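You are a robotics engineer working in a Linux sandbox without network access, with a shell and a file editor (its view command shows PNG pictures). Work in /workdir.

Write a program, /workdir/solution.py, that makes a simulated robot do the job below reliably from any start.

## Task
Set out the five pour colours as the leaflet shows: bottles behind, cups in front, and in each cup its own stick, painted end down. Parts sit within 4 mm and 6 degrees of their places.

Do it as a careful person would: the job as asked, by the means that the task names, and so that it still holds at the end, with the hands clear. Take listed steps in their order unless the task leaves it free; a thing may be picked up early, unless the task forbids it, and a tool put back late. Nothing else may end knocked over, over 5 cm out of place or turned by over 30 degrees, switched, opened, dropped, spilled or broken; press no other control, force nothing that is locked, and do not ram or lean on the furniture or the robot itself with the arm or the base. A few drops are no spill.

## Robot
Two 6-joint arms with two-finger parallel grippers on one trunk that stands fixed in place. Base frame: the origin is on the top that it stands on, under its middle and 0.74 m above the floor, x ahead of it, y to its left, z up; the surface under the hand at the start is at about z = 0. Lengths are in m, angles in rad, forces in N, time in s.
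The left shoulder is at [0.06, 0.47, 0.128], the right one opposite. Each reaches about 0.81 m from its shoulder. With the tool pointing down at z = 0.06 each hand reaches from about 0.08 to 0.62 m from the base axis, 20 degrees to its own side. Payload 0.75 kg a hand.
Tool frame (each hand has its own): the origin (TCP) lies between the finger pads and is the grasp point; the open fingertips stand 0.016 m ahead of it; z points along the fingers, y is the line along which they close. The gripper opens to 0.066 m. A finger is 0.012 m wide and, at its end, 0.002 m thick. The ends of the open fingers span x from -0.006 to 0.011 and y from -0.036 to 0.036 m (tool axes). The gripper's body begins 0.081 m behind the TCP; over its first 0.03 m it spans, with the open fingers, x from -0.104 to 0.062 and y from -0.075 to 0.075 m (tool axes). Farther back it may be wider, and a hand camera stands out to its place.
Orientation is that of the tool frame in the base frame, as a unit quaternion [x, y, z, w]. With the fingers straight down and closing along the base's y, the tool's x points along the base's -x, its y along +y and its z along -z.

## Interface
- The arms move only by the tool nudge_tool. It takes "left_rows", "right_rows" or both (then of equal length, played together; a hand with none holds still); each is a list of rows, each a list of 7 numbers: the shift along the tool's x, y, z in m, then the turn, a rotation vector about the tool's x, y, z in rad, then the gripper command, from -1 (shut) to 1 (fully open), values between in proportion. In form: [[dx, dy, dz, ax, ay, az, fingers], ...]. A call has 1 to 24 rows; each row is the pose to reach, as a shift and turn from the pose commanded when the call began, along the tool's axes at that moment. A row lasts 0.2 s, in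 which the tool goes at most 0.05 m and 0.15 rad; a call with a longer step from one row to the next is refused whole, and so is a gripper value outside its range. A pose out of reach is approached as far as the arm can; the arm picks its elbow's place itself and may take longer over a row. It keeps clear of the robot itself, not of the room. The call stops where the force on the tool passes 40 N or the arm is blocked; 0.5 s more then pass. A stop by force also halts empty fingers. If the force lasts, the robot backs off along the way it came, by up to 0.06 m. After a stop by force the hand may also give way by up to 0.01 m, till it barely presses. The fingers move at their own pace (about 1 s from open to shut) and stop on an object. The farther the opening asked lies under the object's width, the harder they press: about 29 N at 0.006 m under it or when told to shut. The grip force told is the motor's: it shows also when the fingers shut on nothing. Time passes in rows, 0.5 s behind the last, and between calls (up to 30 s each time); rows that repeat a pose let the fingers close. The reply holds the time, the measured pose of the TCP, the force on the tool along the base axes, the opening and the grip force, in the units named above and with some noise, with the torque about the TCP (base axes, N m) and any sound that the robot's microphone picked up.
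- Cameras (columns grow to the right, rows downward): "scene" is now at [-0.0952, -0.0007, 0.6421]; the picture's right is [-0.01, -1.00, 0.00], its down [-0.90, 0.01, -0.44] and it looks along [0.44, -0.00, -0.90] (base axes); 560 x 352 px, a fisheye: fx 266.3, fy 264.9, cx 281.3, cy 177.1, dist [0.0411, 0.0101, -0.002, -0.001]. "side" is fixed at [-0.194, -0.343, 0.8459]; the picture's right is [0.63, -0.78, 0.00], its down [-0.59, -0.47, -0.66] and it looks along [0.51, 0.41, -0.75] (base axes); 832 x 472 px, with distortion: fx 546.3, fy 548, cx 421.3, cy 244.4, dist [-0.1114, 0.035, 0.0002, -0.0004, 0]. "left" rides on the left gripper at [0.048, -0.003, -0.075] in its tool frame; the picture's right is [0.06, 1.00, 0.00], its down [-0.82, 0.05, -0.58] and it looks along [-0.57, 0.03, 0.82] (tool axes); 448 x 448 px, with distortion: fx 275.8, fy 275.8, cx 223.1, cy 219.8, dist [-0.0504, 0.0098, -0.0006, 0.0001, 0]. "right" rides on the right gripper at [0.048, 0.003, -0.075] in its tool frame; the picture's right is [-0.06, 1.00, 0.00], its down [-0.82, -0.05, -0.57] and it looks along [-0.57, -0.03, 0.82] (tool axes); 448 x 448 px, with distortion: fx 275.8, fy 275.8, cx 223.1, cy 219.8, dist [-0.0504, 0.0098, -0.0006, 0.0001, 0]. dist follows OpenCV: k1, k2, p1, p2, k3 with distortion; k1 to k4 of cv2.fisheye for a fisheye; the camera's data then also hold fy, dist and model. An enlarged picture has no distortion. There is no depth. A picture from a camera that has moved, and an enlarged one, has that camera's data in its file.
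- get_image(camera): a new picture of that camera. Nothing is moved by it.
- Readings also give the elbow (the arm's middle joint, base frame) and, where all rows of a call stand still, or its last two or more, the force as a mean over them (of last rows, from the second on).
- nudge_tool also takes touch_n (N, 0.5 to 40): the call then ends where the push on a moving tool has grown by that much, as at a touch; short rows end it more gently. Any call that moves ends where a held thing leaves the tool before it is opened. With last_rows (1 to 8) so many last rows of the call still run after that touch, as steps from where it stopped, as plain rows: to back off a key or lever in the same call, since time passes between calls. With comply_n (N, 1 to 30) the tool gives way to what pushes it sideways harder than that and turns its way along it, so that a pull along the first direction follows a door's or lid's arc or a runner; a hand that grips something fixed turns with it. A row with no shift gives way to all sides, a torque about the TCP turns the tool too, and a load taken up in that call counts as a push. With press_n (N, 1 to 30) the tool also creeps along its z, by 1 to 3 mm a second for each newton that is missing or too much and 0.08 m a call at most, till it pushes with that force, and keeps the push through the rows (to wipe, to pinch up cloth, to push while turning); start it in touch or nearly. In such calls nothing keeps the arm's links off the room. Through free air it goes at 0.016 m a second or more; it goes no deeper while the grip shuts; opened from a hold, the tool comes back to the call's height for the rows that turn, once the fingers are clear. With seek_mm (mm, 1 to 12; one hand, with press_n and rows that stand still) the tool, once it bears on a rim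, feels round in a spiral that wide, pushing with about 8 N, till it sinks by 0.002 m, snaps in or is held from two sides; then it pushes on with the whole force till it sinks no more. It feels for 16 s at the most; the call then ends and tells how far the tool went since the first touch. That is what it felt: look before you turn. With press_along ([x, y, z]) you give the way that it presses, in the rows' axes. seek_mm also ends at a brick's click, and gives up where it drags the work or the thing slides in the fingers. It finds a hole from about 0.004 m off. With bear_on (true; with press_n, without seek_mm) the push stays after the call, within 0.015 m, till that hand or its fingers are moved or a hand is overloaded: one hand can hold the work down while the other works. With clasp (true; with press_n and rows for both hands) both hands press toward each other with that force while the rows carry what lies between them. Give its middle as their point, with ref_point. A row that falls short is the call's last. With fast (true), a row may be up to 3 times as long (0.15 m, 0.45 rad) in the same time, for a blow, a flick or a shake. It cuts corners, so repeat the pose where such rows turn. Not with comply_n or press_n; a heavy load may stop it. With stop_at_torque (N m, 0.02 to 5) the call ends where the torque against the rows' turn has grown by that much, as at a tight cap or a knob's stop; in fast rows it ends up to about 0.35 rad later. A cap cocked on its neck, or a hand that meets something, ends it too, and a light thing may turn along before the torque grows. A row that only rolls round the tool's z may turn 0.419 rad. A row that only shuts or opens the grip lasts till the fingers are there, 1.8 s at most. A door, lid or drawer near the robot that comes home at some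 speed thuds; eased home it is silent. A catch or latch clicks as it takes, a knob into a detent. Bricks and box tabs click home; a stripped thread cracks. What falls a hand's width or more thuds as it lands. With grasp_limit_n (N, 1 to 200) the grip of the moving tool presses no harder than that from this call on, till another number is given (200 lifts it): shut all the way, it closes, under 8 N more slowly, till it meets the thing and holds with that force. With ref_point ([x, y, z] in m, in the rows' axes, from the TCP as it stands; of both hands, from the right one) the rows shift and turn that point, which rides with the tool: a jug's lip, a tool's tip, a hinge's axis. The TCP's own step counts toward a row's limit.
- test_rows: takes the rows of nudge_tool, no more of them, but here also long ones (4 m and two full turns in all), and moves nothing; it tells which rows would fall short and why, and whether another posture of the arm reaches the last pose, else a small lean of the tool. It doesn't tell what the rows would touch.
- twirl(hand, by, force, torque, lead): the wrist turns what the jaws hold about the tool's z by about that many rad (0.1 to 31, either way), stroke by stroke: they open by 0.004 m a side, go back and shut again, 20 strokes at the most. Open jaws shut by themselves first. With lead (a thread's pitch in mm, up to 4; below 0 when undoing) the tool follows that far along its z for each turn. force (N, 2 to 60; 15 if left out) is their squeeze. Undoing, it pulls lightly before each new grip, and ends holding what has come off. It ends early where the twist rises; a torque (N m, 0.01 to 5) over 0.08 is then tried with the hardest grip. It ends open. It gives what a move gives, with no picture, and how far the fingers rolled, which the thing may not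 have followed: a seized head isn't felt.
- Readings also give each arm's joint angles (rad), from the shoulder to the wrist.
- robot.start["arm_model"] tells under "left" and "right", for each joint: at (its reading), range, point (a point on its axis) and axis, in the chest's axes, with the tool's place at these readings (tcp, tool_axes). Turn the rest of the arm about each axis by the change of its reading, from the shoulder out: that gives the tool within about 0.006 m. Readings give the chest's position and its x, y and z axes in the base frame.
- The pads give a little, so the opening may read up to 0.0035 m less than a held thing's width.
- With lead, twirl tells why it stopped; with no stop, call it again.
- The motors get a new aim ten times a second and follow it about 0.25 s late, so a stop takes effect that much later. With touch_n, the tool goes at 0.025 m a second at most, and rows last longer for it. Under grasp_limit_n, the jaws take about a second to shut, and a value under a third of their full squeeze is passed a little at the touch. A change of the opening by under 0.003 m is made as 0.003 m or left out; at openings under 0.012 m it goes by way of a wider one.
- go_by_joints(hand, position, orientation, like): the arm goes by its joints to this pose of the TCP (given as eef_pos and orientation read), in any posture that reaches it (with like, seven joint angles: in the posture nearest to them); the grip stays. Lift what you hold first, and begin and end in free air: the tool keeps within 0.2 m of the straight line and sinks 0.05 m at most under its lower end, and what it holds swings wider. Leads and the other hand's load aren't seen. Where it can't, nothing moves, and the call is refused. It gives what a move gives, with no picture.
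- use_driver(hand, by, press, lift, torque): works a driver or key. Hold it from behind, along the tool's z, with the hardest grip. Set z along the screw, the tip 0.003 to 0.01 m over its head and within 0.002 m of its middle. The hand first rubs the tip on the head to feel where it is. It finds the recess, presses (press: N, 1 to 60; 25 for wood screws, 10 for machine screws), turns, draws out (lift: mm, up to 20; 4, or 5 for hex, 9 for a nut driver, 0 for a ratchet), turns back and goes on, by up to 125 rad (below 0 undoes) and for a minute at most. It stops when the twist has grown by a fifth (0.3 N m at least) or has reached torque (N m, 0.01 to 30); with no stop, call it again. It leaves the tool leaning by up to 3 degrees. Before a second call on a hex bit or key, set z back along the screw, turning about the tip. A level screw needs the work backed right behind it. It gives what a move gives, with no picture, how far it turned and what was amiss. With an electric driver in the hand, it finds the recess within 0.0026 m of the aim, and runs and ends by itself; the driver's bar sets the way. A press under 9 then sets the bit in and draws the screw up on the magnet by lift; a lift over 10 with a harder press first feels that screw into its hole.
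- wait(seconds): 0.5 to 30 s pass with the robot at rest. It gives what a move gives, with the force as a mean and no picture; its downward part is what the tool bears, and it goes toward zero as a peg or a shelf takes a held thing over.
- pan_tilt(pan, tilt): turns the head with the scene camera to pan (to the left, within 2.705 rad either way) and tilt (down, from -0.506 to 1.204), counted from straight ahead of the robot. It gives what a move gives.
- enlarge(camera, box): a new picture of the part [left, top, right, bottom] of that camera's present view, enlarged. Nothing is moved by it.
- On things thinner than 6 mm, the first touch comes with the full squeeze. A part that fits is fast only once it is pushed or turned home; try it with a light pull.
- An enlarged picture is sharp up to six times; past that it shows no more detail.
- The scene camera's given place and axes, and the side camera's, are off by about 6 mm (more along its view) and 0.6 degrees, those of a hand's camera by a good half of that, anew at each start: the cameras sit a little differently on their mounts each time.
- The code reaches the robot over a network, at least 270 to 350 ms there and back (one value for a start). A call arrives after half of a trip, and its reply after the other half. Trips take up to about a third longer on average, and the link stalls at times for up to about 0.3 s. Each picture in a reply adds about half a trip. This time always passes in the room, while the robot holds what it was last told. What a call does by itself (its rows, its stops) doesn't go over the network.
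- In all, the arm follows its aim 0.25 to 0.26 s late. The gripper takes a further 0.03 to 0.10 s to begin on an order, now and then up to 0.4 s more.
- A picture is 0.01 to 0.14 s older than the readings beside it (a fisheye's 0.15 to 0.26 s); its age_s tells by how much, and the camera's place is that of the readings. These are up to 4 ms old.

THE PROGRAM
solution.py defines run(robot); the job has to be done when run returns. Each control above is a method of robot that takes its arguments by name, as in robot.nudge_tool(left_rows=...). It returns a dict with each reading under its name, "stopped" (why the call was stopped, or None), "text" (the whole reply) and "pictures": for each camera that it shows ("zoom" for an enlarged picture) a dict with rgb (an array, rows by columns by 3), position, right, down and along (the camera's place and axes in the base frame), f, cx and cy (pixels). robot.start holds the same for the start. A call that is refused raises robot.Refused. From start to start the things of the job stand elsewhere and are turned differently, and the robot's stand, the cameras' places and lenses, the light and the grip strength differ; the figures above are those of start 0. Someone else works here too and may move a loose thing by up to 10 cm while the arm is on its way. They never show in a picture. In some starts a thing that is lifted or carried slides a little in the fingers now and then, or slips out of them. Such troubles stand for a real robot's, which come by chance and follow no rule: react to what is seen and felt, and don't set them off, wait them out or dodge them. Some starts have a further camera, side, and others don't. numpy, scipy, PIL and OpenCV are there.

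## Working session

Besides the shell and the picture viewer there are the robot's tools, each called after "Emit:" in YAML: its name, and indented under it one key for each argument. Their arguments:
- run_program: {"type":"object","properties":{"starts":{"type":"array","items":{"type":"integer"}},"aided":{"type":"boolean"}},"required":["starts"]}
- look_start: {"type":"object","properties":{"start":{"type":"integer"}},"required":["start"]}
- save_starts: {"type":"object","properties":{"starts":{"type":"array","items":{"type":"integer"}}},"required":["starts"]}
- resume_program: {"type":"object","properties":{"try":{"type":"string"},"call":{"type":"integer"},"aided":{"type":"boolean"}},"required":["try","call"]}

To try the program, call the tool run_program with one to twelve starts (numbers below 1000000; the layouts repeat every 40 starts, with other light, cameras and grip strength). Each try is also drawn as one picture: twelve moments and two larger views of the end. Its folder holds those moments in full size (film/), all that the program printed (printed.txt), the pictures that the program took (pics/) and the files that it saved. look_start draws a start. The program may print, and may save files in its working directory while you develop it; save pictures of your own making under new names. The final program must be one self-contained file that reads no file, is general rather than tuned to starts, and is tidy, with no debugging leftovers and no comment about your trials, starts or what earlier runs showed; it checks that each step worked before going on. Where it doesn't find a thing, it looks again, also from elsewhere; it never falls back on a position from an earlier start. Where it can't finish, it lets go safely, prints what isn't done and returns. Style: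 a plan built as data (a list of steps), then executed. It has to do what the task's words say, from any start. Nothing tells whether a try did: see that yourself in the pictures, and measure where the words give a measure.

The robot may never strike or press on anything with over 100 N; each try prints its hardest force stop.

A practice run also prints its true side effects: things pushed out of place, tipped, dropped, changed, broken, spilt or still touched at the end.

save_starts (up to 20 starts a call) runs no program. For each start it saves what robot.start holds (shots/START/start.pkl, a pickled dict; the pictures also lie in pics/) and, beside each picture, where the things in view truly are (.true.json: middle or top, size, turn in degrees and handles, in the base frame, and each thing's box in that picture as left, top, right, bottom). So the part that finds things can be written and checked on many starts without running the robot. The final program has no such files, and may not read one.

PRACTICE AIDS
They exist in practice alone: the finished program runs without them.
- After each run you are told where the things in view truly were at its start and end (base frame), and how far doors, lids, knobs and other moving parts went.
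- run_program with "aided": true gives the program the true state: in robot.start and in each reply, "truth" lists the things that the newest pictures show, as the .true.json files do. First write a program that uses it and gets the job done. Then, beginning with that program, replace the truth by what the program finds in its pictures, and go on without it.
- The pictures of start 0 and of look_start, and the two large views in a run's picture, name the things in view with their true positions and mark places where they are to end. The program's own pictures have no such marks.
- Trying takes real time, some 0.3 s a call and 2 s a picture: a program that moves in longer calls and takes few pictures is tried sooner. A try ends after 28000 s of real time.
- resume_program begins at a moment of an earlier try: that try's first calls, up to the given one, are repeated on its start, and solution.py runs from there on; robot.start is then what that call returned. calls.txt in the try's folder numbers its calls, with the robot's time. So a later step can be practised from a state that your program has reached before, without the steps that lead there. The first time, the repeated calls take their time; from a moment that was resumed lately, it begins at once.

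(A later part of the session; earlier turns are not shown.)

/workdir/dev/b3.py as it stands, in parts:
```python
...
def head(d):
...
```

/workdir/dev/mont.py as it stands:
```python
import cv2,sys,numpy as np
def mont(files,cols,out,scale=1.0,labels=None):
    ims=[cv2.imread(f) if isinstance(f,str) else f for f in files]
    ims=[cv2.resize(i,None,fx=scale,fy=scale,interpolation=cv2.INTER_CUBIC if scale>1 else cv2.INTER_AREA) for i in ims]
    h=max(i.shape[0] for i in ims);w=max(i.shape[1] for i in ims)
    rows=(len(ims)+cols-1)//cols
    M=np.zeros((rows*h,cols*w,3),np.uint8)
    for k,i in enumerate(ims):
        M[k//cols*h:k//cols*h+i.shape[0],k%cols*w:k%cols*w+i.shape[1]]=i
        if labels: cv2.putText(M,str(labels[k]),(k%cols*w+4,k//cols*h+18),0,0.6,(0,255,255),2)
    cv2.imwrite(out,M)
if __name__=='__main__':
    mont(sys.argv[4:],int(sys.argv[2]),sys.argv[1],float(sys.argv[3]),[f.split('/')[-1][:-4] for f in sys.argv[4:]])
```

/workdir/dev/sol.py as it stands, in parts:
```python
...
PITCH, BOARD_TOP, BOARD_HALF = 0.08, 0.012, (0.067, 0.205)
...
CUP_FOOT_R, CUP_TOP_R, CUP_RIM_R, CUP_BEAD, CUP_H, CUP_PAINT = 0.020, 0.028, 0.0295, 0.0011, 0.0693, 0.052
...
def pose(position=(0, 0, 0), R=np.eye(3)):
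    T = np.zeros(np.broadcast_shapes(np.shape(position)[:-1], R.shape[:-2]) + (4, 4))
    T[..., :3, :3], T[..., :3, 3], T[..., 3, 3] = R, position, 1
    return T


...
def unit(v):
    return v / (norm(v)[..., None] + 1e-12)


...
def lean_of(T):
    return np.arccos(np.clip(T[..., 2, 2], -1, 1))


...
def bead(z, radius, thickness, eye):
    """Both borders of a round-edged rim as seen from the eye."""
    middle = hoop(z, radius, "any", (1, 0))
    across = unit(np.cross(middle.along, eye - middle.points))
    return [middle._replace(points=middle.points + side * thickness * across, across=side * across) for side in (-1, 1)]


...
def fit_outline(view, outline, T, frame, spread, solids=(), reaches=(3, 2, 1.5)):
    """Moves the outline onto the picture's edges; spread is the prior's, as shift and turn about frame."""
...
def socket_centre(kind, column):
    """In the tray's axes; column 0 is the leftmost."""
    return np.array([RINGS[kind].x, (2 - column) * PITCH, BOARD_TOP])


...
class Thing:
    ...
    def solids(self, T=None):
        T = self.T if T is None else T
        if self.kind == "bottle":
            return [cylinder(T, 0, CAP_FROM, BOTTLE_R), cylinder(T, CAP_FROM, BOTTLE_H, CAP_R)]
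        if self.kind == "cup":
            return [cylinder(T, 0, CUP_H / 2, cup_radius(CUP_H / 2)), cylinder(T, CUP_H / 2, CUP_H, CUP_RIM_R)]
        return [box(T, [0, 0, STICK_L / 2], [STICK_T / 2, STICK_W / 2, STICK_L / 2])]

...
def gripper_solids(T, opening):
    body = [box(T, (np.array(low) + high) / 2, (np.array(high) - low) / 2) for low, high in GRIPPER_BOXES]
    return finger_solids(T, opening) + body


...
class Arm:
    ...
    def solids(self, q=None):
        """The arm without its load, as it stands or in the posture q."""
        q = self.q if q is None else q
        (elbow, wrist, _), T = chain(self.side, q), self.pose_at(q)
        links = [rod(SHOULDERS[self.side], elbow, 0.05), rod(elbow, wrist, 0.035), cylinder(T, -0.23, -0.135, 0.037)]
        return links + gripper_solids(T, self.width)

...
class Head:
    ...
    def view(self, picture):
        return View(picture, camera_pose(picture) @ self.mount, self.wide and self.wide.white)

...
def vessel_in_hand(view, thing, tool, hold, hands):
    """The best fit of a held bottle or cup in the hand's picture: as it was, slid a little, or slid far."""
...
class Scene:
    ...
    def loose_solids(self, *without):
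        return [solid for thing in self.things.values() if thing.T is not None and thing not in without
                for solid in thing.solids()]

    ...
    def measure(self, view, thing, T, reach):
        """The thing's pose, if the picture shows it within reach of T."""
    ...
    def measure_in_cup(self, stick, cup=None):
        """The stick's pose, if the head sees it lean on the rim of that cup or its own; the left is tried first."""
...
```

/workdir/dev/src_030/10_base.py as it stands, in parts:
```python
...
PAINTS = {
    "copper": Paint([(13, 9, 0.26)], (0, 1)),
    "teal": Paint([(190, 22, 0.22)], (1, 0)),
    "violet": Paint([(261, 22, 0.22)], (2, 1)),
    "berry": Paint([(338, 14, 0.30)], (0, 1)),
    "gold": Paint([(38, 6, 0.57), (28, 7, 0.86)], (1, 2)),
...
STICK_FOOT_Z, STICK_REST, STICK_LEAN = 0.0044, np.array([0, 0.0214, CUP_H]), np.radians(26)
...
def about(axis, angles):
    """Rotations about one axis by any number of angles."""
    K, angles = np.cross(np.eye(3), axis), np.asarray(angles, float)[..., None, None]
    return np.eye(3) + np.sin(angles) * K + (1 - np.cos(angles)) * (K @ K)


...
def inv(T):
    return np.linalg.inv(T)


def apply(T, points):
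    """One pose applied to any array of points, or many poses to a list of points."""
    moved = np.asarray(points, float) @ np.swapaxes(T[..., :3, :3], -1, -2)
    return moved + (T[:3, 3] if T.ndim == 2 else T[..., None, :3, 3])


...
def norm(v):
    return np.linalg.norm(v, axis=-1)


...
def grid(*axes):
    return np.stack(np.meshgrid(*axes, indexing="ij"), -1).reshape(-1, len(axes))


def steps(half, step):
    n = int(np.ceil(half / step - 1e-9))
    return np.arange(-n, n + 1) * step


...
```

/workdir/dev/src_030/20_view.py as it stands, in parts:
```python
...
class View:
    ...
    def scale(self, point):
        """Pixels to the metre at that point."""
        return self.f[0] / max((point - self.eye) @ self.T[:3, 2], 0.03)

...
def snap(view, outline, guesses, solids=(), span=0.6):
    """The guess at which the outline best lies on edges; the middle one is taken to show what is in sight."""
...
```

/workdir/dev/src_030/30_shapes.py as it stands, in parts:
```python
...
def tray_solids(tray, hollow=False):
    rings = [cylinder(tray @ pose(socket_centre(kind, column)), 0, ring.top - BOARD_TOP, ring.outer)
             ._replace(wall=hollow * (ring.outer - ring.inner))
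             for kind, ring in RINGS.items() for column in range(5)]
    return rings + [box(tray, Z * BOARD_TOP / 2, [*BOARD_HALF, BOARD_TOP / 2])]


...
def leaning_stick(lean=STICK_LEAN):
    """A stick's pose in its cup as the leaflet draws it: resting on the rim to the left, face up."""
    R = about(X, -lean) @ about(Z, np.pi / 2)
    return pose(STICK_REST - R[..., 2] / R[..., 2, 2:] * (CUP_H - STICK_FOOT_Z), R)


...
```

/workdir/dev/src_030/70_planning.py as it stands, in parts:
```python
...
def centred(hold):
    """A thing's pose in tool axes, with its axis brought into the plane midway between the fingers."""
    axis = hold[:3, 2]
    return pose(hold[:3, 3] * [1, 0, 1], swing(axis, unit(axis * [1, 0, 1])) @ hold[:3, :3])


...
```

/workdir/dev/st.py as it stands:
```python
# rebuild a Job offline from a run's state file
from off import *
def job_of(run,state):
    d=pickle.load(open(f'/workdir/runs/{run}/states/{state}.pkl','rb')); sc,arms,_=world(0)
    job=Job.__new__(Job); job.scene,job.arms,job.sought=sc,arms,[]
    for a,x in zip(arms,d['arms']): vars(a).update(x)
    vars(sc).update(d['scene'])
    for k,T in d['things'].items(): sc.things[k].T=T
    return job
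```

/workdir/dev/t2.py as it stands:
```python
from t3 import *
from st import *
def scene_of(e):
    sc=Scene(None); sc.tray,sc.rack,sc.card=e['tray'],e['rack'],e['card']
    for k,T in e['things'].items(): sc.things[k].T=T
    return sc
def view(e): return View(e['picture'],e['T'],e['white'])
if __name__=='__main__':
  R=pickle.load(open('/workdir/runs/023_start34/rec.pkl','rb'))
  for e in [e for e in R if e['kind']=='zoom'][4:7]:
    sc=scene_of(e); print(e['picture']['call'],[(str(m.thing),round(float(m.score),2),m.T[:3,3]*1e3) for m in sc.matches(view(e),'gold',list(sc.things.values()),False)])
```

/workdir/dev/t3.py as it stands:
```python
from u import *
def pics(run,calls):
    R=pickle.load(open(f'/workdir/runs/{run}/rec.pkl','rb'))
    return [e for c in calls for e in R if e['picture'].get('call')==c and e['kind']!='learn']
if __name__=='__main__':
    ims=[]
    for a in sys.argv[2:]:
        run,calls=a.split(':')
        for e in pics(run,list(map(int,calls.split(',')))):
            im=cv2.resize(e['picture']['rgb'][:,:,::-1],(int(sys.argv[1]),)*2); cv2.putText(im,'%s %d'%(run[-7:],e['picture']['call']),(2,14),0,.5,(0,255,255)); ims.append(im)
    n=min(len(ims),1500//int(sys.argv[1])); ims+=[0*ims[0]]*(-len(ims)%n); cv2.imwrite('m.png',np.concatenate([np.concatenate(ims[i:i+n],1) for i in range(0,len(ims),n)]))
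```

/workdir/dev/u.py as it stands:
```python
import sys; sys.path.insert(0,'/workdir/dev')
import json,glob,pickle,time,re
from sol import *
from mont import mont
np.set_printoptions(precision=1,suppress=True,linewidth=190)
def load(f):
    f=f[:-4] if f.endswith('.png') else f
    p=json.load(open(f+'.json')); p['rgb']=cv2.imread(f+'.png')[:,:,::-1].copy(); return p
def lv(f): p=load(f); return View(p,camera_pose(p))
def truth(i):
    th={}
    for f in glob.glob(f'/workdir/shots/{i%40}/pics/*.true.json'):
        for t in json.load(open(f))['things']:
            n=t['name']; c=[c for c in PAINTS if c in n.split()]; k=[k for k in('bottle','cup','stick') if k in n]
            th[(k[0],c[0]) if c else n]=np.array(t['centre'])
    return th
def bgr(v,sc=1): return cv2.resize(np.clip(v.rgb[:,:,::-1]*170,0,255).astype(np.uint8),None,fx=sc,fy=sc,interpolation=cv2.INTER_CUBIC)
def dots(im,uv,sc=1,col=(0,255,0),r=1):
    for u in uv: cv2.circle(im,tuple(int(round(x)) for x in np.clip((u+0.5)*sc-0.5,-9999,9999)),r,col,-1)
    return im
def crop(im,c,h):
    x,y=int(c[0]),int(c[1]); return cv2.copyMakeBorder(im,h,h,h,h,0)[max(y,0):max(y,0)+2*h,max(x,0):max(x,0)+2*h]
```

```bash
cd /workdir/dev; cat > fin.py <<'E'
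from u import *
import glob,os
out=[]
for d in sorted(glob.glob('/workdir/runs/02[0-9]_*')+glob.glob('/workdir/runs/017_*')):
    if not os.path.exists(d+'/rec.pkl'): continue
    try: R=pickle.load(open(d+'/rec.pkl','rb'))
    except Exception as e: print(d,e); continue
    if not R or R[-1]['C'] is None: continue
    e=R[-1]; out.append(dict(d=os.path.basename(d),truth=e['truth'],things=e['things'],tray=e['tray'],C=e['C']))
pickle.dump(out,open('fin.pkl','wb')); print(len(out))
E
time python3 fin.py; cat > fin2.py <<'E'
from u import *
from collections import Counter
D=pickle.load(open('fin.pkl','rb'))
for kind,x0,z0 in (('bottle',.332,.064),('cup',.26,.047)):
    P=[];E=[]
    for r in D:
        W=inv(r['tray'])@r['C']; shift=-W[1,3]-0.15
        for i,c in enumerate(PAINTS):
            t=r['truth'].get((kind,c))
            if t is None: continue
            p=np.array(t['centre'])-[x0,0.31+shift-0.08*i,z0]
            if norm(p)<0.006:
                P.append(np.r_[i,np.round(p*1e3)])
                T=r['things'][kind,c]
                if T is not None: E.append(np.r_[i,(apply(inv(r['C']),T[:3,3])-t['centre'])[:2]*1e3])
    P=np.array(P);E=np.array(E); print(kind,len(P))
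    for x in range(4,-5,-1): print(x,[int(((P[:,1]==x)&(P[:,2]==y)).sum()) for y in range(4,-5,-1)])
    np.set_printoptions(precision=2)
    for i in range(5): print(i,P[P[:,0]==i,1:3].mean(0),P[P[:,0]==i,1:3].std(0),'est-true',E[E[:,0]==i,1:].mean(0),E[E[:,0]==i,1:].std(0))
E
python3 fin2.py
```

```text
62
bottle 306
4 [0, 0, 0, 0, 0, 0, 0, 0, 0]
3 [0, 0, 0, 0, 0, 0, 0, 0, 0]
2 [0, 0, 0, 0, 0, 0, 0, 0, 0]
1 [0, 0, 0, 49, 81, 60, 10, 0, 0]
0 [0, 0, 0, 31, 35, 32, 1, 0, 0]
-1 [0, 0, 0, 1, 5, 1, 0, 0, 0]
-2 [0, 0, 0, 0, 0, 0, 0, 0, 0]
-3 [0, 0, 0, 0, 0, 0, 0, 0, 0]
-4 [0, 0, 0, 0, 0, 0, 0, 0, 0]
0 [ 0.63 -0.53] [0.57 0.69] est-true [ 0.99 -0.4 ] [1.34 1.15]
1 [ 0.79 -0.68] [0.41 0.71] est-true [ 1.5 -0.8] [1.   0.93]
2 [ 0.49 -0.1 ] [0.56 0.75] est-true [ 0.27 -0.54] [1.   0.82]
3 [0.49 0.23] [0.53 0.78] est-true [0.14 0.07] [1.09 0.84]
4 [0.74 0.53] [0.47 0.56] est-true [1.04 1.14] [1.25 1.04]
cup 308
4 [0, 0, 0, 0, 0, 0, 0, 0, 0]
3 [0, 0, 0, 0, 0, 0, 0, 0, 0]
2 [0, 0, 0, 0, 5, 28, 2, 0, 0]
1 [0, 0, 0, 1, 28, 105, 61, 8, 0]
0 [0, 0, 2, 1, 5, 26, 26, 1, 0]
-1 [0, 0, 1, 0, 3, 0, 3, 0, 0]
-2 [0, 0, 0, 1, 1, 0, 0, 0, 0]
-3 [0, 0, 0, 0, 0, 0, 0, 0, 0]
-4 [0, 0, 0, 0, 0, 0, 0, 0, 0]
0 [ 0.95 -1.18] [0.61 0.71] est-true [-0.91  0.94] [0.64 0.55]
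1 [ 0.9  -1.29] [0.67 0.63] est-true [-0.85  0.87] [0.61 0.54]
2 [ 0.77 -1.21] [0.71 0.97] est-true [-0.83  1.  ] [0.63 0.53]
3 [ 0.89 -1.27] [0.57 0.72] est-true [-0.93  1.08] [0.65 0.62]
4 [ 0.74 -0.9 ] [0.72 0.88] est-true [0.07 0.71] [1.36 0.79]
real	0m8.609s
user	0m2.106s
sys	0m3.171s
```

```bash
cd /workdir/dev; cat src/30_shapes.py | sed -n 1,215p
```

```text
# ---------------------------------------------------------------- shapes

def socket_centre(kind, column):
    """In the tray's axes; column 0 is the leftmost."""
    return np.array([RINGS[kind].x, (2 - column) * PITCH, BOARD_TOP])


def tray_outline(_eye):
    edges = []
    for (kind, ring), column in itertools.product(RINGS.items(), range(5)):
        for radius, way in ((ring.inner, -1), (ring.outer, 1)):
            edge = hoop(ring.top - BOARD_TOP, radius, "light", (way, 0), n=36)
            edges.append(edge._replace(points=edge.points + socket_centre(kind, column)))
    return edges


def ring_middles():
    return np.concatenate([circle(ring.top - BOARD_TOP, (ring.inner + ring.outer) / 2, 14) + socket_centre(kind, column)
                           for kind, ring in RINGS.items() for column in range(5)])


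def tray_solids(tray, hollow=False):
    rings = [cylinder(tray @ pose(socket_centre(kind, column)), 0, ring.top - BOARD_TOP, ring.outer)
             ._replace(wall=hollow * (ring.outer - ring.inner))
             for kind, ring in RINGS.items() for column in range(5)]
    return rings + [box(tray, Z * BOARD_TOP / 2, [*BOARD_HALF, BOARD_TOP / 2])]


def best_on_rings(view, guesses, rings):
    """The guess of the tray's pose that puts these points of its rings on bright bands."""
    width = 0.0035 * view.scale(guesses[len(guesses) // 2][:3, 3])
    bands = cv2.GaussianBlur(view.ridges(min(width, 9)), (0, 0), 2) - 0.05 * (1 - view.map("robot"))
    scores = []
    for part in np.array_split(guesses, len(guesses) // 2000 + 1):
        uv = view.px(apply(part, rings))
        scores.append((sample(bands, uv) * view.holds(uv)).sum(1))
    return guesses[np.concatenate(scores).argmax()]


def on_card(spots):
    spots = np.asarray(spots, float)
    return 0.004 * Z + spots[..., :1] * Y + spots[..., 1:] * (turn(Y * CARD_LEAN) @ Z)


def card_outline(_eye):
    edges = []
    for ((left, low), (right, high)), way in ((((CARD_HALF, 0.003), (-CARD_HALF, CARD_LENGTH)), 1), (CARD_PLAN, -1)):
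        corners = on_card([(left, low), (right, low), (right, high), (left, high)])
        for start, end in zip(corners, np.roll(corners, -1, 0)):
            outward = unit((start + end) / 2 - corners.mean(0))
            edges.append(line(start + (end - start) / 20, end - (end - start) / 20, way * outward, "light", 9))
    return edges


def card_solids(card):
    leaning = box(card @ pose(R=turn(Y * CARD_LEAN)), [0.03, 0, CARD_LENGTH / 2], [0.03, CARD_HALF, CARD_LENGTH / 2])
    return [leaning, box(card, [0.16, 0, 0.13], [0.04, CARD_HALF, 0.13])]


def finger_outline(_eye):
    """The edges round the open fingertips as the hand's camera sees them, in tool axes."""
    edges = []
    for side in (-1, 1):
        near, far, top, under = np.array(FINGER_CORNERS) * [1, side, 1]
        edges += [line(near + 0.1 * (top - near), top, X, "shade", 14),
                  line(near + 0.2 * (far - near), near + 0.8 * (far - near), -side * Y, "shade", 8),
                  line(far + 0.1 * (under - far), under, -side * Y, "shade", 14)]
    return edges


def cup_radius(z):
    return CUP_FOOT_R + (CUP_TOP_R - CUP_FOOT_R) * z / CUP_H


def leaning_stick(lean=STICK_LEAN):
    """A stick's pose in its cup as the leaflet draws it: resting on the rim to the left, face up."""
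    R = about(X, -lean) @ about(Z, np.pi / 2)
    return pose(STICK_REST - R[..., 2] / R[..., 2, 2:] * (CUP_H - STICK_FOOT_Z), R)


def stick_corners(low, high):
    return grid([-STICK_T / 2, STICK_T / 2], [-STICK_W / 2, STICK_W / 2], [low, high])


class Thing:
    """A bottle, cup or stick: its shape, its colour and where it was last seen."""

    def __init__(self, kind, colour):
        self.kind, self.colour, self.T = kind, colour, None

    def __str__(self):
        return f"the {self.colour} {self.kind}"

    def solids(self, T=None):
        T = self.T if T is None else T
        if self.kind == "bottle":
            return [cylinder(T, 0, CAP_FROM, BOTTLE_R), cylinder(T, CAP_FROM, BOTTLE_H, CAP_R)]
        if self.kind == "cup":
            return [cylinder(T, 0, CUP_H / 2, cup_radius(CUP_H / 2)), cylinder(T, CUP_H / 2, CUP_H, CUP_RIM_R)]
        return [box(T, [0, 0, STICK_L / 2], [STICK_T / 2, STICK_W / 2, STICK_L / 2])]

    def spheres(self):
        """Rows of centre and radius that fill the thing, in its own axes."""
        if self.kind == "stick":
            edge = (STICK_W - STICK_T) / 2
            return grid([0], [-edge, edge], np.linspace(0.003, STICK_L - 0.003, 19), [STICK_T / 2])
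        levels = ([(z, BOTTLE_R) for z in (0.005, 0.03, 0.055, 0.08)] if self.kind == "bottle"
                  else [(z, cup_radius(z) + 0.001) for z in (0.005, 0.025, 0.045, 0.065)])
        return np.concatenate([np.c_[circle(z, r - 0.005, 8), np.full(8, 0.005)] for z, r in levels])

    def patches(self, T):
        """Convex parts from foot to top, each with 1 if painted, 0 if not, and None if it may be either."""
        def part(low, high):
            return np.concatenate([circle(*low, 16), circle(*high, 16)])

        if self.kind == "bottle":
            return [(part((0, BOTTLE_R), (LABEL_FROM, BOTTLE_R)), 1),
                    (part((LABEL_FROM, BOTTLE_R), (LABEL_TO, BOTTLE_R)), 0),
                    (part((LABEL_TO, BOTTLE_R), (SHOULDER, BOTTLE_R)), 1),
                    (part((CAP_FROM, CAP_R), (BOTTLE_H, CAP_R)), 0)]
        if self.kind == "cup":
            return [(part((0, CUP_FOOT_R), (CUP_PAINT, cup_radius(CUP_PAINT))), 1)]
        sunk, racked = RACK_TOP - RACK_FLOOR, T[2, 3] < BOARD_TOP and lean_of(T) < 0.2
        return [(stick_corners(0, sunk), None if racked else 1), (stick_corners(sunk, STICK_PAINT), 1)]

    def outline(self, eye):
        paint = self.colour
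        if self.kind == "bottle":
            if eye[2] - BOTTLE_H > 0.3 * norm(eye[:2]):
                top = [hoop(SHOULDER, BOTTLE_R, paint, (1, 0), eye, -1),
                       hoop(BOTTLE_H - 0.0005, CAP_R, "dim", (1, 0), eye, -1)]
            else:
                top = [hoop(BOTTLE_H - 0.0005, CAP_R, "any", (0, 1), eye, 1),
                       *flanks((CAP_FROM + 0.002, CAP_R), (BOTTLE_H - 0.002, CAP_R), "any", eye, 6)]
            return [*top, hoop(BOTTLE_HEEL, BOTTLE_R, paint, (0, -1), eye, 1),
                    hoop(LABEL_FROM, BOTTLE_R, "light", (0, -1), eye, 1),
                    hoop(LABEL_TO, BOTTLE_R, "light", (0, 1), eye, 1),
                    hoop(CAP_FROM, CAP_R, paint, (0, 1), eye, 1),
                    *flanks((LABEL_FROM + 0.002, BOTTLE_R), (LABEL_TO - 0.002, BOTTLE_R), "warm", eye),
                    *flanks((LABEL_TO + 0.002, BOTTLE_R), (SHOULDER - 0.002, BOTTLE_R), paint, eye)]
        if self.kind == "cup":
            sides = flanks((0.004, cup_radius(0.004)), (0.04, cup_radius(0.04)), "any", eye, 5)
            foot = [hoop(0.001, CUP_FOOT_R, name, (1, 0), eye, 1) for name in (paint, "light") if sides]
            return bead(CUP_H, CUP_RIM_R - CUP_BEAD, CUP_BEAD, eye) + sides + foot
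        edges = []
        for side in (-1, 1):
            y = side * STICK_W / 2
            edges += [line([0, y, 0.008], [0, y, STICK_PAINT - 0.008], side * Y, "any", 16),
                      line([0, y, STICK_PAINT + 0.008], [0, y, STICK_L - 0.008], side * Y, "any", 12)]
        outward = np.array([[0, np.cos(a), np.sin(a)] for a in np.linspace(0.4, np.pi - 0.4, 9)])
        top, tip = outward * STICK_W / 2 + Z * (STICK_L - STICK_W / 2), (Z - outward) * STICK_W / 2
        edges += [Edge(top, np.cross(X, outward), outward, "any"), Edge(tip, np.cross(X, outward), -outward, "any")]
        return [thickened(edge, STICK_T, eye) for edge in edges]

    def lying(self):
        """Its poses when it lies on the table with its top toward x; a stick may be flat or on edge."""
        level = turn(Y * np.pi / 2)
        if self.kind == "stick":
            return [pose(Z * STICK_T / 2, level), pose(Z * STICK_W / 2, level @ turn(Z * np.pi / 2))]
        taper = np.arctan2(CUP_RIM_R - CUP_FOOT_R, CUP_H) if self.kind == "cup" else 0
        return [pose(Z * (CUP_FOOT_R if taper else BOTTLE_R) * np.cos(taper), turn(-Y * taper) @ level)]

    def own_blockers(self, T):
        """The cap hides part of a bottle's own outline."""
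        return [cylinder(T, CAP_FROM + 0.002, BOTTLE_H - 0.001, CAP_R - 0.0005)] if self.kind == "bottle" else []


def silhouettes(view, solids):
    """0 in the pixels that these solids cover, else 1."""
    mask = np.ones(view.size[::-1], np.float32)
    for T, half, radius, _ in solids:
        if 0.04 < (T[:3, 3] - view.eye) @ view.T[:3, 2]:
            shell = (grid(*np.c_[-half, half])[:, None] + circle(0, radius, 12)).reshape(-1, 3)
            hull = cv2.convexHull(view.px(apply(T, shell)).astype(np.float32))[:, 0]
            cv2.fillConvexPoly(mask, np.round(np.clip(hull, -4000, 4000)).astype(np.int32), 0.0)
    return mask


def uncovered(view, solids, point):
    """Marks the pixels in which neither the robot nor one of these solids stands before that point."""
    nearer = [solid for solid in solids if norm(solid.T[:3, 3] - view.eye) < norm(point - view.eye)]
    return (1 - view.map("robot")) * silhouettes(view, nearer)


def likeness(view, thing, T, mask, paint=None):
    """Overlap (0 to 1) of the thing's paint, were it at T, with that paint in the picture; and the share in sight."""
    patches = thing.patches(T)[::1 if apply(inv(T), view.eye)[2] > 0.05 else -1]
    hulls = [(cv2.convexHull(view.px(apply(T, points)).astype(np.float32))[:, 0], kind) for points, kind in patches]
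    corners = np.concatenate([hull for hull, _ in hulls])
    border = 0.008 * view.scale(T[:3, 3])
    low, high = np.floor(corners.min(0) - border).astype(int), np.ceil(corners.max(0) + border).astype(int)
    start, end = np.maximum(low, 0), np.minimum(high, view.size)
    if (end <= start).any() or (high - low).max() > 2 * view.size.max():
        return 0.0, 0.0
    drawn = np.zeros((high - low)[::-1], np.uint8)
    for hull, kind in hulls:
        cv2.fillConvexPoly(drawn, np.round((hull - low) * 16).astype(np.int32), 2 if kind is None else kind, shift=4)
    whole = (drawn == 1).sum()
    drawn = drawn[start[1] - low[1]:end[1] - low[1], start[0] - low[0]:end[0] - low[0]]
    window = np.s_[start[1]:end[1], start[0]:end[0]]
    paint, painted = (view.paint(thing.colour) if paint is None else paint)[window], drawn == 1
    counts = (drawn < 2) * np.maximum(mask[window], paint)
    union = (counts * np.maximum(paint, painted)).sum()
    return (counts * paint * painted).sum() / (union + 0.1 * whole + 1), (counts * painted).sum() / (whole + 1)


def bareness(view, thing, T, mask=None):
    """How much of what can be seen of a stick's unpainted end, were it at T, looks like bare wood."""
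    if thing.kind != "stick":
        return 1.0
    uv = view.px(apply(T, grid([0], [-0.003, 0, 0.003], np.linspace(0.074, 0.108, 12))))
    hue, saturation, value = sample(view.map("hsv"), uv).T
    wood = (abs(hue - WOOD_HUE) < 8) & (abs(saturation - 0.4) < 0.16) & (value > 0.7)
    in_sight = view.holds(uv) * (1 if mask is None else sample(mask, uv))
    return ((wood * in_sight).sum() + 1.5) / (in_sight.sum() + 3)
```

```bash
cd /workdir/dev; cat > cb.py <<'E'
from u import *
import glob,os
out=[]; st=[]
for d in sorted(glob.glob('/workdir/runs/02[2-9]_*')):
    if not os.path.exists(d+'/rec.pkl'): continue
    R=pickle.load(open(d+'/rec.pkl','rb')); prev=None
    for e in R:
        if e['C'] is None: continue
        if e['kind']=='look':
            if prev is not None and prev['load'] and prev['load'][0]!='stick' and e['load'] is None and e['side']==prev['side']:
                k=prev['load']; t=e['truth'].get(k)
                if t and t['call']==e['picture']['call'] and t['centre'][2]>{'cup':.045,'bottle':.06}[k[0]] and t['tilt']<2:
                    out.append(dict(d=os.path.basename(d),k=k,held=prev,after=e))
            prev=e
pickle.dump(out,open('cb.pkl','wb')); print(len(out))
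E
time python3 cb.py; grep -n "def vessel_in_hand" -A22 src/*.py | cut -d- -f3-; grep -n "def stick_in_hand" -A26 src/*.py | cut -d- -f3-; grep -n "def centred" -A10 src/*.py | cut -d- -f3-
```

```text
411
src/60_finding.py:116:def vessel_in_hand(view, thing, tool, hold, hands):
    """The best fit of a held bottle or cup in the hand's picture: as it was, slid a little, or slid far."""
    def near(T, reach, step, span):
        return snap(view, thing.outline, slides(tool, T, reach, step), hands + thing.own_blockers(T), span)

    def refit(T, reaches=(3, 2, 1.5)):
        spread = [0.004, 0.0006, 0.004, 0.006, 0.08, 0.006]
        return fit_outline(view, thing.outline, T, tool, spread, hands + thing.own_blockers(T), reaches)

    drop, pitch = grid(np.arange(0, 0.055, 0.004), steps(0.8, 0.1)).T
    far, mask = tool @ pose(R=about(Y, pitch)) @ hold @ pose(-np.outer(drop, Z)), 1 - view.map("robot")
    rough = refit(max(far, key=lambda T: likeness(view, thing, T, mask)[0]), (12, 8, 5))
    fit = refit(near(tool @ hold, 0.002, 0.0005, 1))
    for rival in refit(near(near(tool @ hold, 0.012, 0.0012, 2), 0.002, 0.0005, 1)), refit(rough.T, (5, 3, 2, 1.5)):
        fit = rival if rival.share > fit.share + 0.05 and rival.matched > fit.matched else fit
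    return fit


def stick_in_hand(view, stick, tool, hold, hands):
    """The best fit of a held stick in the head's picture, which may be some millimetres off the arm's reckoning."""
    def refit(T):
        shifts = grid(steps(0.0035, 0.0005), steps(0.0035, 0.0005), [0]) @ view.T[:3, :3].T
        T = snap(view, stick.outline, shifted(T, shifts), hands, 1)
src/60_finding.py:134:def stick_in_hand(view, stick, tool, hold, hands):
    """The best fit of a held stick in the head's picture, which may be some millimetres off the arm's reckoning."""
    def refit(T):
        shifts = grid(steps(0.0035, 0.0005), steps(0.0035, 0.0005), [0]) @ view.T[:3, :3].T
        T = snap(view, stick.outline, shifted(T, shifts), hands, 1)
        return fit_outline(view, stick.outline, T, tool, [0.002, 0.002, 0.002, 0.015, 0.04, 0.015], hands)

    def slid(T):
        return refit(snap(view, stick.outline, slides(tool, T, 0.016, 0.0013), hands, 2))

    def match(T):
        return likeness(view, stick, T, mask)[0] * bareness(view, stick, T, mask)

    drop, pitch = grid([-0.008, 0, 0.008], steps(0.9, 0.06)).T
    far, mask = tool @ pose(R=about(Y, pitch)) @ hold @ pose(-np.outer(drop, Z)), uncovered(view, hands, tool[:3, 3])
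    fit = refit(tool @ hold)
    for rival in slid(tool @ hold), slid(max(far, key=match)):
        fit = rival if rival.merit > fit.merit + 4 else fit
    return fit


class Scene:
    """What has been seen of the table, in axes in which it is level; a thing's T is None while held or lost."""

    def __init__(self, head):
        self.head = head
        self.things = {(kind, colour): Thing(kind, colour) for kind in PAINT_LEVELS for colour in PAINTS}
src/70_planning.py:47:def centred(hold):
    """A thing's pose in tool axes, with its axis brought into the plane midway between the fingers."""
    axis = hold[:3, 2]
    return pose(hold[:3, 3] * [1, 0, 1], swing(axis, unit(axis * [1, 0, 1])) @ hold[:3, :3])


def spins(kind):
    """The turns about its own axis that leave a thing as it was."""
    count = 2 if kind == "stick" else 36
    return pose(R=about(Z, np.arange(count) * 2 * np.pi / count))

real	0m4.151s
user	0m2.107s
sys	0m1.858s
```

```bash
cd /workdir/dev; cat > cb2.py <<'E'
from t2 import *
import sol
np.set_printoptions(precision=2,suppress=True,linewidth=200)
D=[r for r in pickle.load(open('cb.pkl','rb')) if r['k'][0]=='cup' and r['after']['side']=='left'][::2]
def world(e):
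    W=inv(e['tray'])@e['C']; return e['tray']@inv(pose([0.296,-W[1,3],0]))
rows=[]
for r in D:
    e=r['after']; sc=scene_of(e); v=view(e); th=sc.things[r['k']]; C=world(e); t=e['truth'][r['k']]
    T0=C@pose(np.array(t['centre'])*[1,1,0]+Z*BOARD_TOP)
    T=sc.measure(v,th,T0,0.004)
    if T is None: continue
    sol_=sc.loose_solids(th)+th.solids(T0)
    f=fit_outline(v,tray_outline,e['tray'],pose(T0[:3,3]),[0.004]*3+[0.01]*3,sol_)
    way=unit(apply(inv(C),v.eye)-apply(inv(C),T0[:3,3]))
    bead_only=lambda eye: bead(CUP_H, CUP_RIM_R - CUP_BEAD, CUP_BEAD, eye)
    g=fit_outline(v,bead_only,T,pose(T[:3,3]),[0.004,0.004,0.004,1e-4,1e-4,1e-4],sc.solids(th)[3:])
    rows.append(np.r_[list(PAINTS).index(r['k'][1]),(inv(T0)@T)[:3,3]*1e3,(apply(inv(C),apply(T,Z*CUP_H))-apply(inv(C),apply(T0,Z*CUP_H)))*1e3,(inv(T0)@g.T)[:3,3]*1e3,(apply(inv(C)@f.T@inv(e['tray']),T0[:3,3]+Z*.022)-apply(inv(C),T0[:3,3]+Z*.022))*1e3,way,norm(v.eye-T0[:3,3])*1e3])
A=np.array(rows); print('col foot(3) rim(3) beadonly(3) tray(3) way(3) dist')
for i in range(5): print(i,A[A[:,0]==i,1:].mean(0)); print('   ',A[A[:,0]==i,1:].std(0))
E
time python3 cb2.py
```

```text
col foot(3) rim(3) beadonly(3) tray(3) way(3) dist
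0 [ -1.23   0.72   1.25  -0.61   0.33   1.24  -1.21   0.69   1.22  -0.16   0.16  -0.03  -0.23   0.26   0.93 184.78]
    [0.44 0.4  0.22 0.37 0.31 0.22 0.43 0.4  0.22 0.24 0.31 0.37 0.05 0.03 0.02 4.27]
1 [ -1.17   0.81   1.1   -0.52   0.42   1.09  -1.15   0.78   1.07  -0.03   0.2   -0.2   -0.24   0.25   0.94 182.95]
    [0.47 0.51 0.32 0.39 0.36 0.32 0.47 0.5  0.32 0.24 0.2  0.19 0.01 0.03 0.01 2.68]
2 [ -1.23   0.74   1.01  -0.6    0.33   1.    -1.21   0.72   0.98  -0.17   0.09  -0.35  -0.25   0.27   0.93 183.19]
    [0.32 0.47 0.23 0.32 0.42 0.23 0.32 0.46 0.23 0.24 0.19 0.22 0.02 0.03 0.01 4.31]
3 [ -1.11   0.86   1.08  -0.44   0.39   1.07  -1.08   0.83   1.04  -0.12   0.13  -0.29  -0.25   0.27   0.93 182.6 ]
    [0.43 0.4  0.33 0.36 0.37 0.33 0.43 0.4  0.33 0.22 0.2  0.34 0.02 0.02 0.01 2.75]
4 [ -0.51   0.22   0.39  -0.47   0.13   0.39  -0.48   0.19   0.37  -0.32  -0.01  -0.39  -0.26   0.24   0.92 182.7 ]
    [1.09 0.43 0.98 0.79 0.58 0.98 1.03 0.47 0.91 0.32 0.26 0.86 0.05 0.12 0.04 5.29]
real	0m13.058s
user	0m12.850s
sys	0m0.371s
```

```bash
cd /workdir/dev; cat > cb3.py <<'E'
from t2 import *
import sol,sys
np.set_printoptions(precision=2,suppress=True,linewidth=200)
ALL=pickle.load(open('cb.pkl','rb'))
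def world(e):
    W=inv(e['tray'])@e['C']; return e['tray']@inv(pose([0.296,-W[1,3],0]))
def test(kind,side,step=3):
    rows=[]
    for r in [r for r in ALL if r['k'][0]==kind and r['after']['side']==side][::step]:
        e=r['held']; sc=scene_of(e); v=view(e); th=sc.things[r['k']]; C=world(e); t=e['truth'][r['k']]; a=r['after']['truth'][r['k']]
        if t['call']!=e['picture']['call']: continue
        f=sol.vessel_in_hand(v,th,e['tool'],centred(e['hold']),gripper_solids(e['tool'],e['width'])[:-1])
        T=inv(C)@f.T; h=.035 if kind=='cup' else .052; i=list(PAINTS).index(r['k'][1])
        nominal=apply(inv(C)@e['tray'],socket_centre(kind,i))
        rows.append(np.r_[i,(apply(T,Z*h)-t['centre'])*1e3,np.degrees(T[:2,2]),np.degrees(lean_of(T)),t['tilt'],(a['centre']-nominal)[:2]*1e3,(inv(C)@e['tool'])[:3,2],(inv(C)@e['tool'])[:2,1],f.share])
    A=np.array(rows); print(kind,side,len(A),'mid err(3) axis(2) lean tilt placed(2) toolz(3) tooly(2) share')
    print(A[:,1:].mean(0)); print(A[:,1:].std(0))
if __name__=='__main__':
    test('cup','left'); test('bottle','left'); test('bottle','right')
E
time python3 cb3.py; sed -n 1,46p src/70_planning.py
```

```text
cup left 66 mid err(3) axis(2) lean tilt placed(2) toolz(3) tooly(2) share
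[-0.43  0.32  0.12  0.02 -0.06  0.23  0.86  0.83 -0.86  0.13 -0.14 -0.97  0.68  0.59  0.62]
[0.46 0.45 0.52 0.26 0.15 0.2  0.62 0.79 0.65 0.11 0.09 0.08 0.28 0.32 0.07]
bottle left 37 mid err(3) axis(2) lean tilt placed(2) toolz(3) tooly(2) share
[-0.4   0.31 -0.9   0.13  0.02  0.52  0.95  0.73 -0.68  0.09 -0.05 -0.96  0.69  0.58  0.52]
[0.44 0.92 1.07 0.74 0.46 0.72 0.66 0.44 0.47 0.2  0.15 0.13 0.17 0.4  0.05]
bottle right 33 mid err(3) axis(2) lean tilt placed(2) toolz(3) tooly(2) share
[-0.52 -0.48 -0.42 -0.01  0.13  0.41  0.48  0.55  0.36  0.08  0.11 -0.98 -0.83  0.54  0.56]
[0.38 0.46 0.57 0.28 0.43 0.33 0.7  0.61 0.64 0.1  0.12 0.06 0.09 0.1  0.06]
# ---------------------------------------------------------------- planning grasps and routes

# How a thing is handled: at what heights, how slanted, how turned and how deep in the fingers it may be gripped,
# from how far the hand closes in, how wide it opens to take and to leave it, how wide the grip and how hard;
# and, for a thing too flat to be aimed at, from what height the fingertips feel their way down to it.
Handling = namedtuple("Handling", "heights tilts spin depth approach take leave width squeeze hover", defaults=[0])
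STANDING = {
    "bottle": Handling([0.062], (0, 10, 20, 30, 40, 50, 60, 75), 0, 0, 0.065, 0.056, 0.048, 0.031, 16),
    "cup": Handling([0.058], (0, 10, 20, 30, 45, 60), 0, 0, 0.05, 0.066, 0.066, 0.051, 7),
    "stick": Handling([0.098], (0, 15, -15, 30, -30, 45, -45, 55, -55), 90, 0.006, 0.05, 0.026, 0.03, 0.002, 20),
}
STEEP = np.outer([45, 55, 65, 78, 90, 105, 125], [1, -1]).ravel()
LYING = {
    "bottle": Handling([0.06, 0.072, 0.045, 0.025], STEEP, 0, 0.009, 0.065, 0.043, 0.047, 0.031, 16),
    "cup": Handling([0.056, 0.04], STEEP, 0, 0.004, 0.05, 0.066, 0.066, 0.049, 7),
    "stick": Handling([0.088, 0.102, 0.07, 0.05, 0.03, 0.012], STEEP, 0, 0.015, 0.05, 0.027, 0.027, 0.013, 20, 0.009),
}
ON_EDGE = STANDING["stick"]._replace(heights=LYING["stick"].heights, tilts=STEEP, depth=0.0125)
GIVING = STANDING["stick"]._replace(heights=[0.054], tilts=(62, -62, 70, -70))
TAKING = STANDING["stick"]._replace(heights=[0.104])
DRAGGING = LYING["stick"]._replace(take=0)

# Where a thing is to stand, and the shift from there to where it hovers before it is set down.
Goal = namedtuple("Goal", "T way_in")
Choice = namedtuple("Choice", "cost arm grasp how", defaults=[None] * 3)
FAIR_COST, CRAMPED_COST = {"bottle": 1.2, "cup": 1.2, "stick": 3.2}, 18


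def cheapest(choices):
    return min(choices, key=lambda choice: choice.cost, default=Choice(np.inf))


def handling(thing, T):
    if lean_of(T) < 0.8:
        return STANDING[thing.kind]
    return ON_EDGE if thing.kind == "stick" and abs(T[2, 1]) > abs(T[2, 0]) else LYING[thing.kind]


def grasps_of(how):
    """Each grasp as the tool's pose in the thing's axes, with its cost; a positive tilt lowers the hand's camera."""
    for height, tilt in itertools.product(how.heights, np.radians(how.tilts)):
        R = about(Z, np.radians(how.spin)) @ DOWN @ about(Y, -tilt)
        grasp = pose(Z * height - X * np.sign(tilt) * how.hover, R) @ pose([-PAD_X, 0, -how.depth])
        yield grasp, 1.5 * tilt ** 2 + 30 * abs(height - how.heights[0])


real	1m3.565s
user	1m0.495s
sys	0m3.465s
```

```bash
cd /workdir/dev; cat > sb.py <<'E'
from u import *
import glob,os
held=[]; cups=[]
for d in sorted(glob.glob('/workdir/runs/02[2-9]_*')+glob.glob('/workdir/runs/03[1-9]_*')):
    if not os.path.exists(d+'/rec.pkl'): continue
    R=[e for e in pickle.load(open(d+'/rec.pkl','rb')) if e['C'] is not None and e['kind']=='zoom']
    calls={int(l.split('/')[0]):l.split()[3] for l in open(d+'/log.txt') if 'INCUP' in l and l.split()[5]=='None'}
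    seen=set(); last={}
    for e in R:
        call=e['picture']['call']
        for side,a in zip(('left','right'),e['arms']):
            if a['load'] and a['load'][0]=='stick':
                t=e['truth'].get(a['load']); T=a['T']@a['hold']
                if t and t['call']==call and 15<t['tilt']<36 and t['centre'][0]<0.28 and abs(e['picture']['f']*0.1/0.6-280)<400:
                    last[a['load'][1]]=dict(d=os.path.basename(d),c=a['load'][1],e=e,side=side,arm=a)
        if call in calls:
            c=calls[call]; t=e['truth'].get(('stick',c))
            if t is None or t['call']!=call or not 15<t['tilt']<36: continue
            key=(c,tuple(t['centre']),t['yaw'])
            if key in seen: continue
            seen.add(key); cups.append(dict(d=os.path.basename(d),c=c,e=e,held=last.pop(c,None)))
pickle.dump(cups,open('sb.pkl','wb')); print(len(cups),sum(r['held'] is not None for r in cups))
E
time python3 sb.py; cat > sb2.py <<'E'
from t2 import *
import sol,sys
np.set_printoptions(precision=1,suppress=True,linewidth=200)
D=pickle.load(open('sb.pkl','rb'))
def world(e):
    W=inv(e['tray'])@e['C']; return e['tray']@inv(pose([0.296,-W[1,3],0]))
class H:
    def zoom(s,*a): return s.v
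def yaw(T): return (np.degrees(np.arctan2(T[1,1],T[0,1]))+90)%180-90
def ty(t): return (t['yaw']+90)%180-90
def err(T,t): return np.r_[(apply(T,Z*.057)-t['centre'])*1e3,np.degrees(lean_of(T))-t['tilt'],yaw(T)-ty(t)]
if __name__=='__main__':
    rows=[]
    for r in D:
        e=r['e']; sc=scene_of(e); sc.head=H(); sc.head.v=view(e); C=world(e); t=e['truth']['stick',r['c']]
        T=sc.measure_in_cup(sc.things['stick',r['c']])
        if T is None: continue
        cup=e['truth']['cup',r['c']]['centre']
        rows.append(np.r_[list(PAINTS).index(r['c']),err(inv(C)@T,t),(np.array(t['centre'])-cup)*1e3,t['tilt'],ty(t),np.degrees((inv(C)@T)[0,2])])
    A=np.array(rows); np.save('sb2.npy',A); print('measure err xyz lean yaw | true rel cup xyz tilt yaw | seen aside')
    for i in range(5): a=A[A[:,0]==i,1:]; print(i,len(a),a.mean(0),a.std(0),abs(a[:,:5]-a[:,:5].mean(0)).max(0))
E
time python3 sb2.py
```

```text
248 193
measure err xyz lean yaw | true rel cup xyz tilt yaw | seen aside
0 49 [-0.8 -0.2  0.9  0.3  1.4 -0.2 15.1 20.5 26.6  0.5 -0.7] [0.6 1.  0.9 2.1 1.2 1.6 0.6 0.5 0.9 3.  1.4] [1.3 2.6 2.1 5.  2.1]
1 48 [-0.5 -0.   0.7  0.5  1.7 -0.5 14.8 20.1 27.1  1.5 -0.2] [0.9 1.8 1.4 2.5 1.5 1.3 0.9 0.8 1.4 3.1 2. ] [1.9 5.  3.8 6.4 3.2]
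2 50 [-1.2 -0.7  0.7  0.9  2.9 -0.5 14.8 20.2 27.1  1.9  0.1] [0.9 1.3 1.1 1.9 1.7 1.4 0.8 0.7 1.2 2.9 1.9] [2.5 3.7 2.7 4.9 4.2]
3 53 [-1.3 -0.3  1.   0.5  2.7 -0.2 14.6 20.1 27.2  2.3 -1.5] [0.9 1.1 0.9 1.4 1.8 1.6 0.9 0.8 1.4 3.6 2.6] [2.7 3.4 2.2 4.7 4.3]
4 48 [-0.4  0.1  0.3 -0.3  1.7 -0.6 14.4 20.  27.8  2.7 -2.2] [1.2 1.  1.1 1.1 1.5 1.8 1.1 0.9 1.8 4.6 2.1] [2.9 2.8 2.6 3.5 3.3]
real	0m5.146s
user	0m2.032s
sys	0m2.738s

real	0m22.575s
user	0m20.995s
sys	0m1.315s
```

```bash
cd /workdir/dev; grep -n "def zoom" -B32 -A22 src/60_finding.py | cut -d- -f2- | sed -n 1,75p; cat > sb3.py <<'E'
from sb2 import *
def onrim(heading,aside,lean):
    return pose(R=about(Z, heading)) @ pose(STICK_REST, about(Y, aside)) @ pose(-STICK_REST) @ leaning_stick(lean)
rows=[]
for r in D:
    e=r['e']; sc=scene_of(e); v=view(e); C=world(e); t=e['truth']['stick',r['c']]; cup=sc.things['cup',r['c']]; stick=sc.things['stick',r['c']]
    tc=np.array(e['truth']['cup',r['c']]['centre'])
    rim = fit_outline(v, cup.outline, cup.T, cup.T, [0.002] * 3 + [0.001] * 3, tray_solids(sc.tray))
    foot, solids = pose(rim.T[:3, 3], sc.tray[:3, :3]), cup.solids()[:1]
    G=grid(steps(0.21,0.03),steps(0.15,0.03),STICK_LEAN+steps(0.14,0.02)); P=foot@onrim(*G.T)
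    T=snap(v,stick.outline,P,solids,1); g=G[np.abs(P-T).sum((1,2)).argmin()]
    G2=g+grid(steps(0.04,0.01),steps(0.04,0.01),steps(0.03,0.005)); T2=snap(v,stick.outline,foot@onrim(*G2.T),solids,0.6)
    f=fit_outline(v, stick.outline, T2, T2, [0.002] * 3 + [0.02, 0.02, 0.1], solids)
    back=pose(tc*[1,1,0]+Z*BOARD_TOP)@inv(foot)
    rows.append(np.r_[list(PAINTS).index(r['c']),err(back@T,t),err(back@T2,t),err(back@f.T,t),(apply(inv(C),rim.T[:3,3])-tc*[1,1,0]-Z*BOARD_TOP)*1e3])
A=np.array(rows); print('coarse | fine | free | rim')
for i in range(5): a=A[A[:,0]==i,1:]; print(i,len(a),np.median(a,0)); print('    ',a.std(0))
print(v.f, v.size, v.scale(foot[:3,3]))
E
time python3 sb3.py
```

```text
# ---------------------------------------------------------------- finding things

HEAD_POSES = [(0.2, 0.92), (0.6, 0.95), (-0.3, 0.95)]
WORK_DEPTH, WORK_HALF = 0.665, 0.75
TABLE, TRUNK = box(np.eye(4), [0.3, 0, -0.5], [2, 2, 0.5]), cylinder(np.eye(4), 0, 0.8, 0.05)
BEYOND = box(np.eye(4), [WORK_DEPTH + 0.5, 0, 0], [0.5, 2, 2])
Match = namedtuple("Match", "score thing T view uv")
SURE, LIKELY = 0.55, 0.33


class Head:
    def __init__(self, robot):
        self.robot, self.mount, self.wide = robot, np.eye(4), None

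    def view(self, picture):
        return View(picture, camera_pose(picture) @ self.mount, self.wide and self.wide.white)

    def face(self, pan, tilt):
        self.robot.pan_tilt(pan=pan, tilt=tilt)
        self.look()

    def look(self):
        self.wide = self.view(self.robot.get_image(camera="scene")["pictures"]["scene"])
        return self.wide

26:    def zoom(self, point, radius):
        point = np.asarray(point, float)
        half = int(np.clip(radius * self.wide.f[0] / norm(point - self.wide.eye), 46, self.wide.size.min() / 2 - 2))
        centre = np.clip(self.wide.px(point), half, self.wide.size - 1 - half).astype(int)
        corners = np.r_[centre - half, centre + half].tolist()
        return self.view(self.robot.enlarge(camera="scene", box=corners)["pictures"]["zoom"])


def flat_poses(xs, ys, yaws):
    x, y, yaw = grid(xs, ys, yaws).T
    return pose(np.c_[x, y, np.zeros_like(x)], about(Z, yaw))


def find_tray(view, around, reach):
    """The tray's pose as that picture has it, within reach of a point; or None."""
    guesses = flat_poses(around[0] + steps(reach[0], 0.005), around[1] + steps(reach[1], 0.005), steps(0.2, 0.025))
    T = best_on_rings(view, guesses, ring_middles())
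    fit = fit_outline(view, tray_outline, T, T, [0.01] * 5 + [0.1], reaches=(5, 4, 3, 2, 1.5))
    return fit.T if fit.share > 0.6 else None


def find_card(view):
    """The leaflet's pose, or None."""
coarse | fine | free | rim
0 49 [ 0.9  1.3  1.5 -3.8 -0.8  1.1  1.5  1.8 -4.2 -0.8  1.4  1.5  1.3 -4.3  2.1 -1.7 -0.3  2.2]
     [0.7 1.5 1.5 3.2 1.4 0.7 1.5 1.6 3.2 1.5 0.7 1.7 1.5 3.1 1.1 0.5 0.5 0.5]
1 48 [ 0.3  0.2  0.6 -1.1 -0.8  0.3  0.2  0.7 -1.8 -0.6  0.6 -0.1  0.2 -1.2  1.9 -2.1 -0.3  3. ]
     [1.  2.3 1.8 4.  1.5 1.  2.3 1.8 3.9 1.6 1.2 2.7 1.9 3.9 1.9 0.4 0.4 0.4]
2 50 [-0.4 -1.4 -0.4  1.2 -0.3 -0.3 -1.  -0.4  0.2 -0.3  0.  -1.9 -0.6  0.9  2.3 -1.8 -0.   2.8]
     [1.2 2.3 1.7 3.8 1.8 1.3 2.4 1.8 4.  1.7 1.5 2.4 1.7 3.9 2.2 0.4 0.5 0.4]
3 53 [-0.2  0.1  0.1 -0.9 -0.4 -0.2 -0.1  0.3 -1.1 -0.4  0.1 -1.   0.2  0.2  2.6 -2.1  0.4  3. ]
     [1.  1.8 1.4 3.  1.5 1.  1.8 1.4 3.1 1.6 1.1 1.9 1.4 2.8 2.  0.6 0.4 0.5]
4 48 [-0.3 -0.3  0.1 -0.7  0.9  0.3 -0.3  0.2 -0.5  0.3  0.2 -0.2 -0.  -0.6  1.4 -1.4  0.4  2.6]
     [1.  1.1 0.9 1.7 1.8 1.  1.2 0.9 1.7 1.7 1.  1.1 1.  1.4 1.7 1.2 0.7 1.2]
[844.7 844.7] [560 560] 1191.1481191571027
real	0m24.155s
user	0m23.904s
sys	0m0.709s
```

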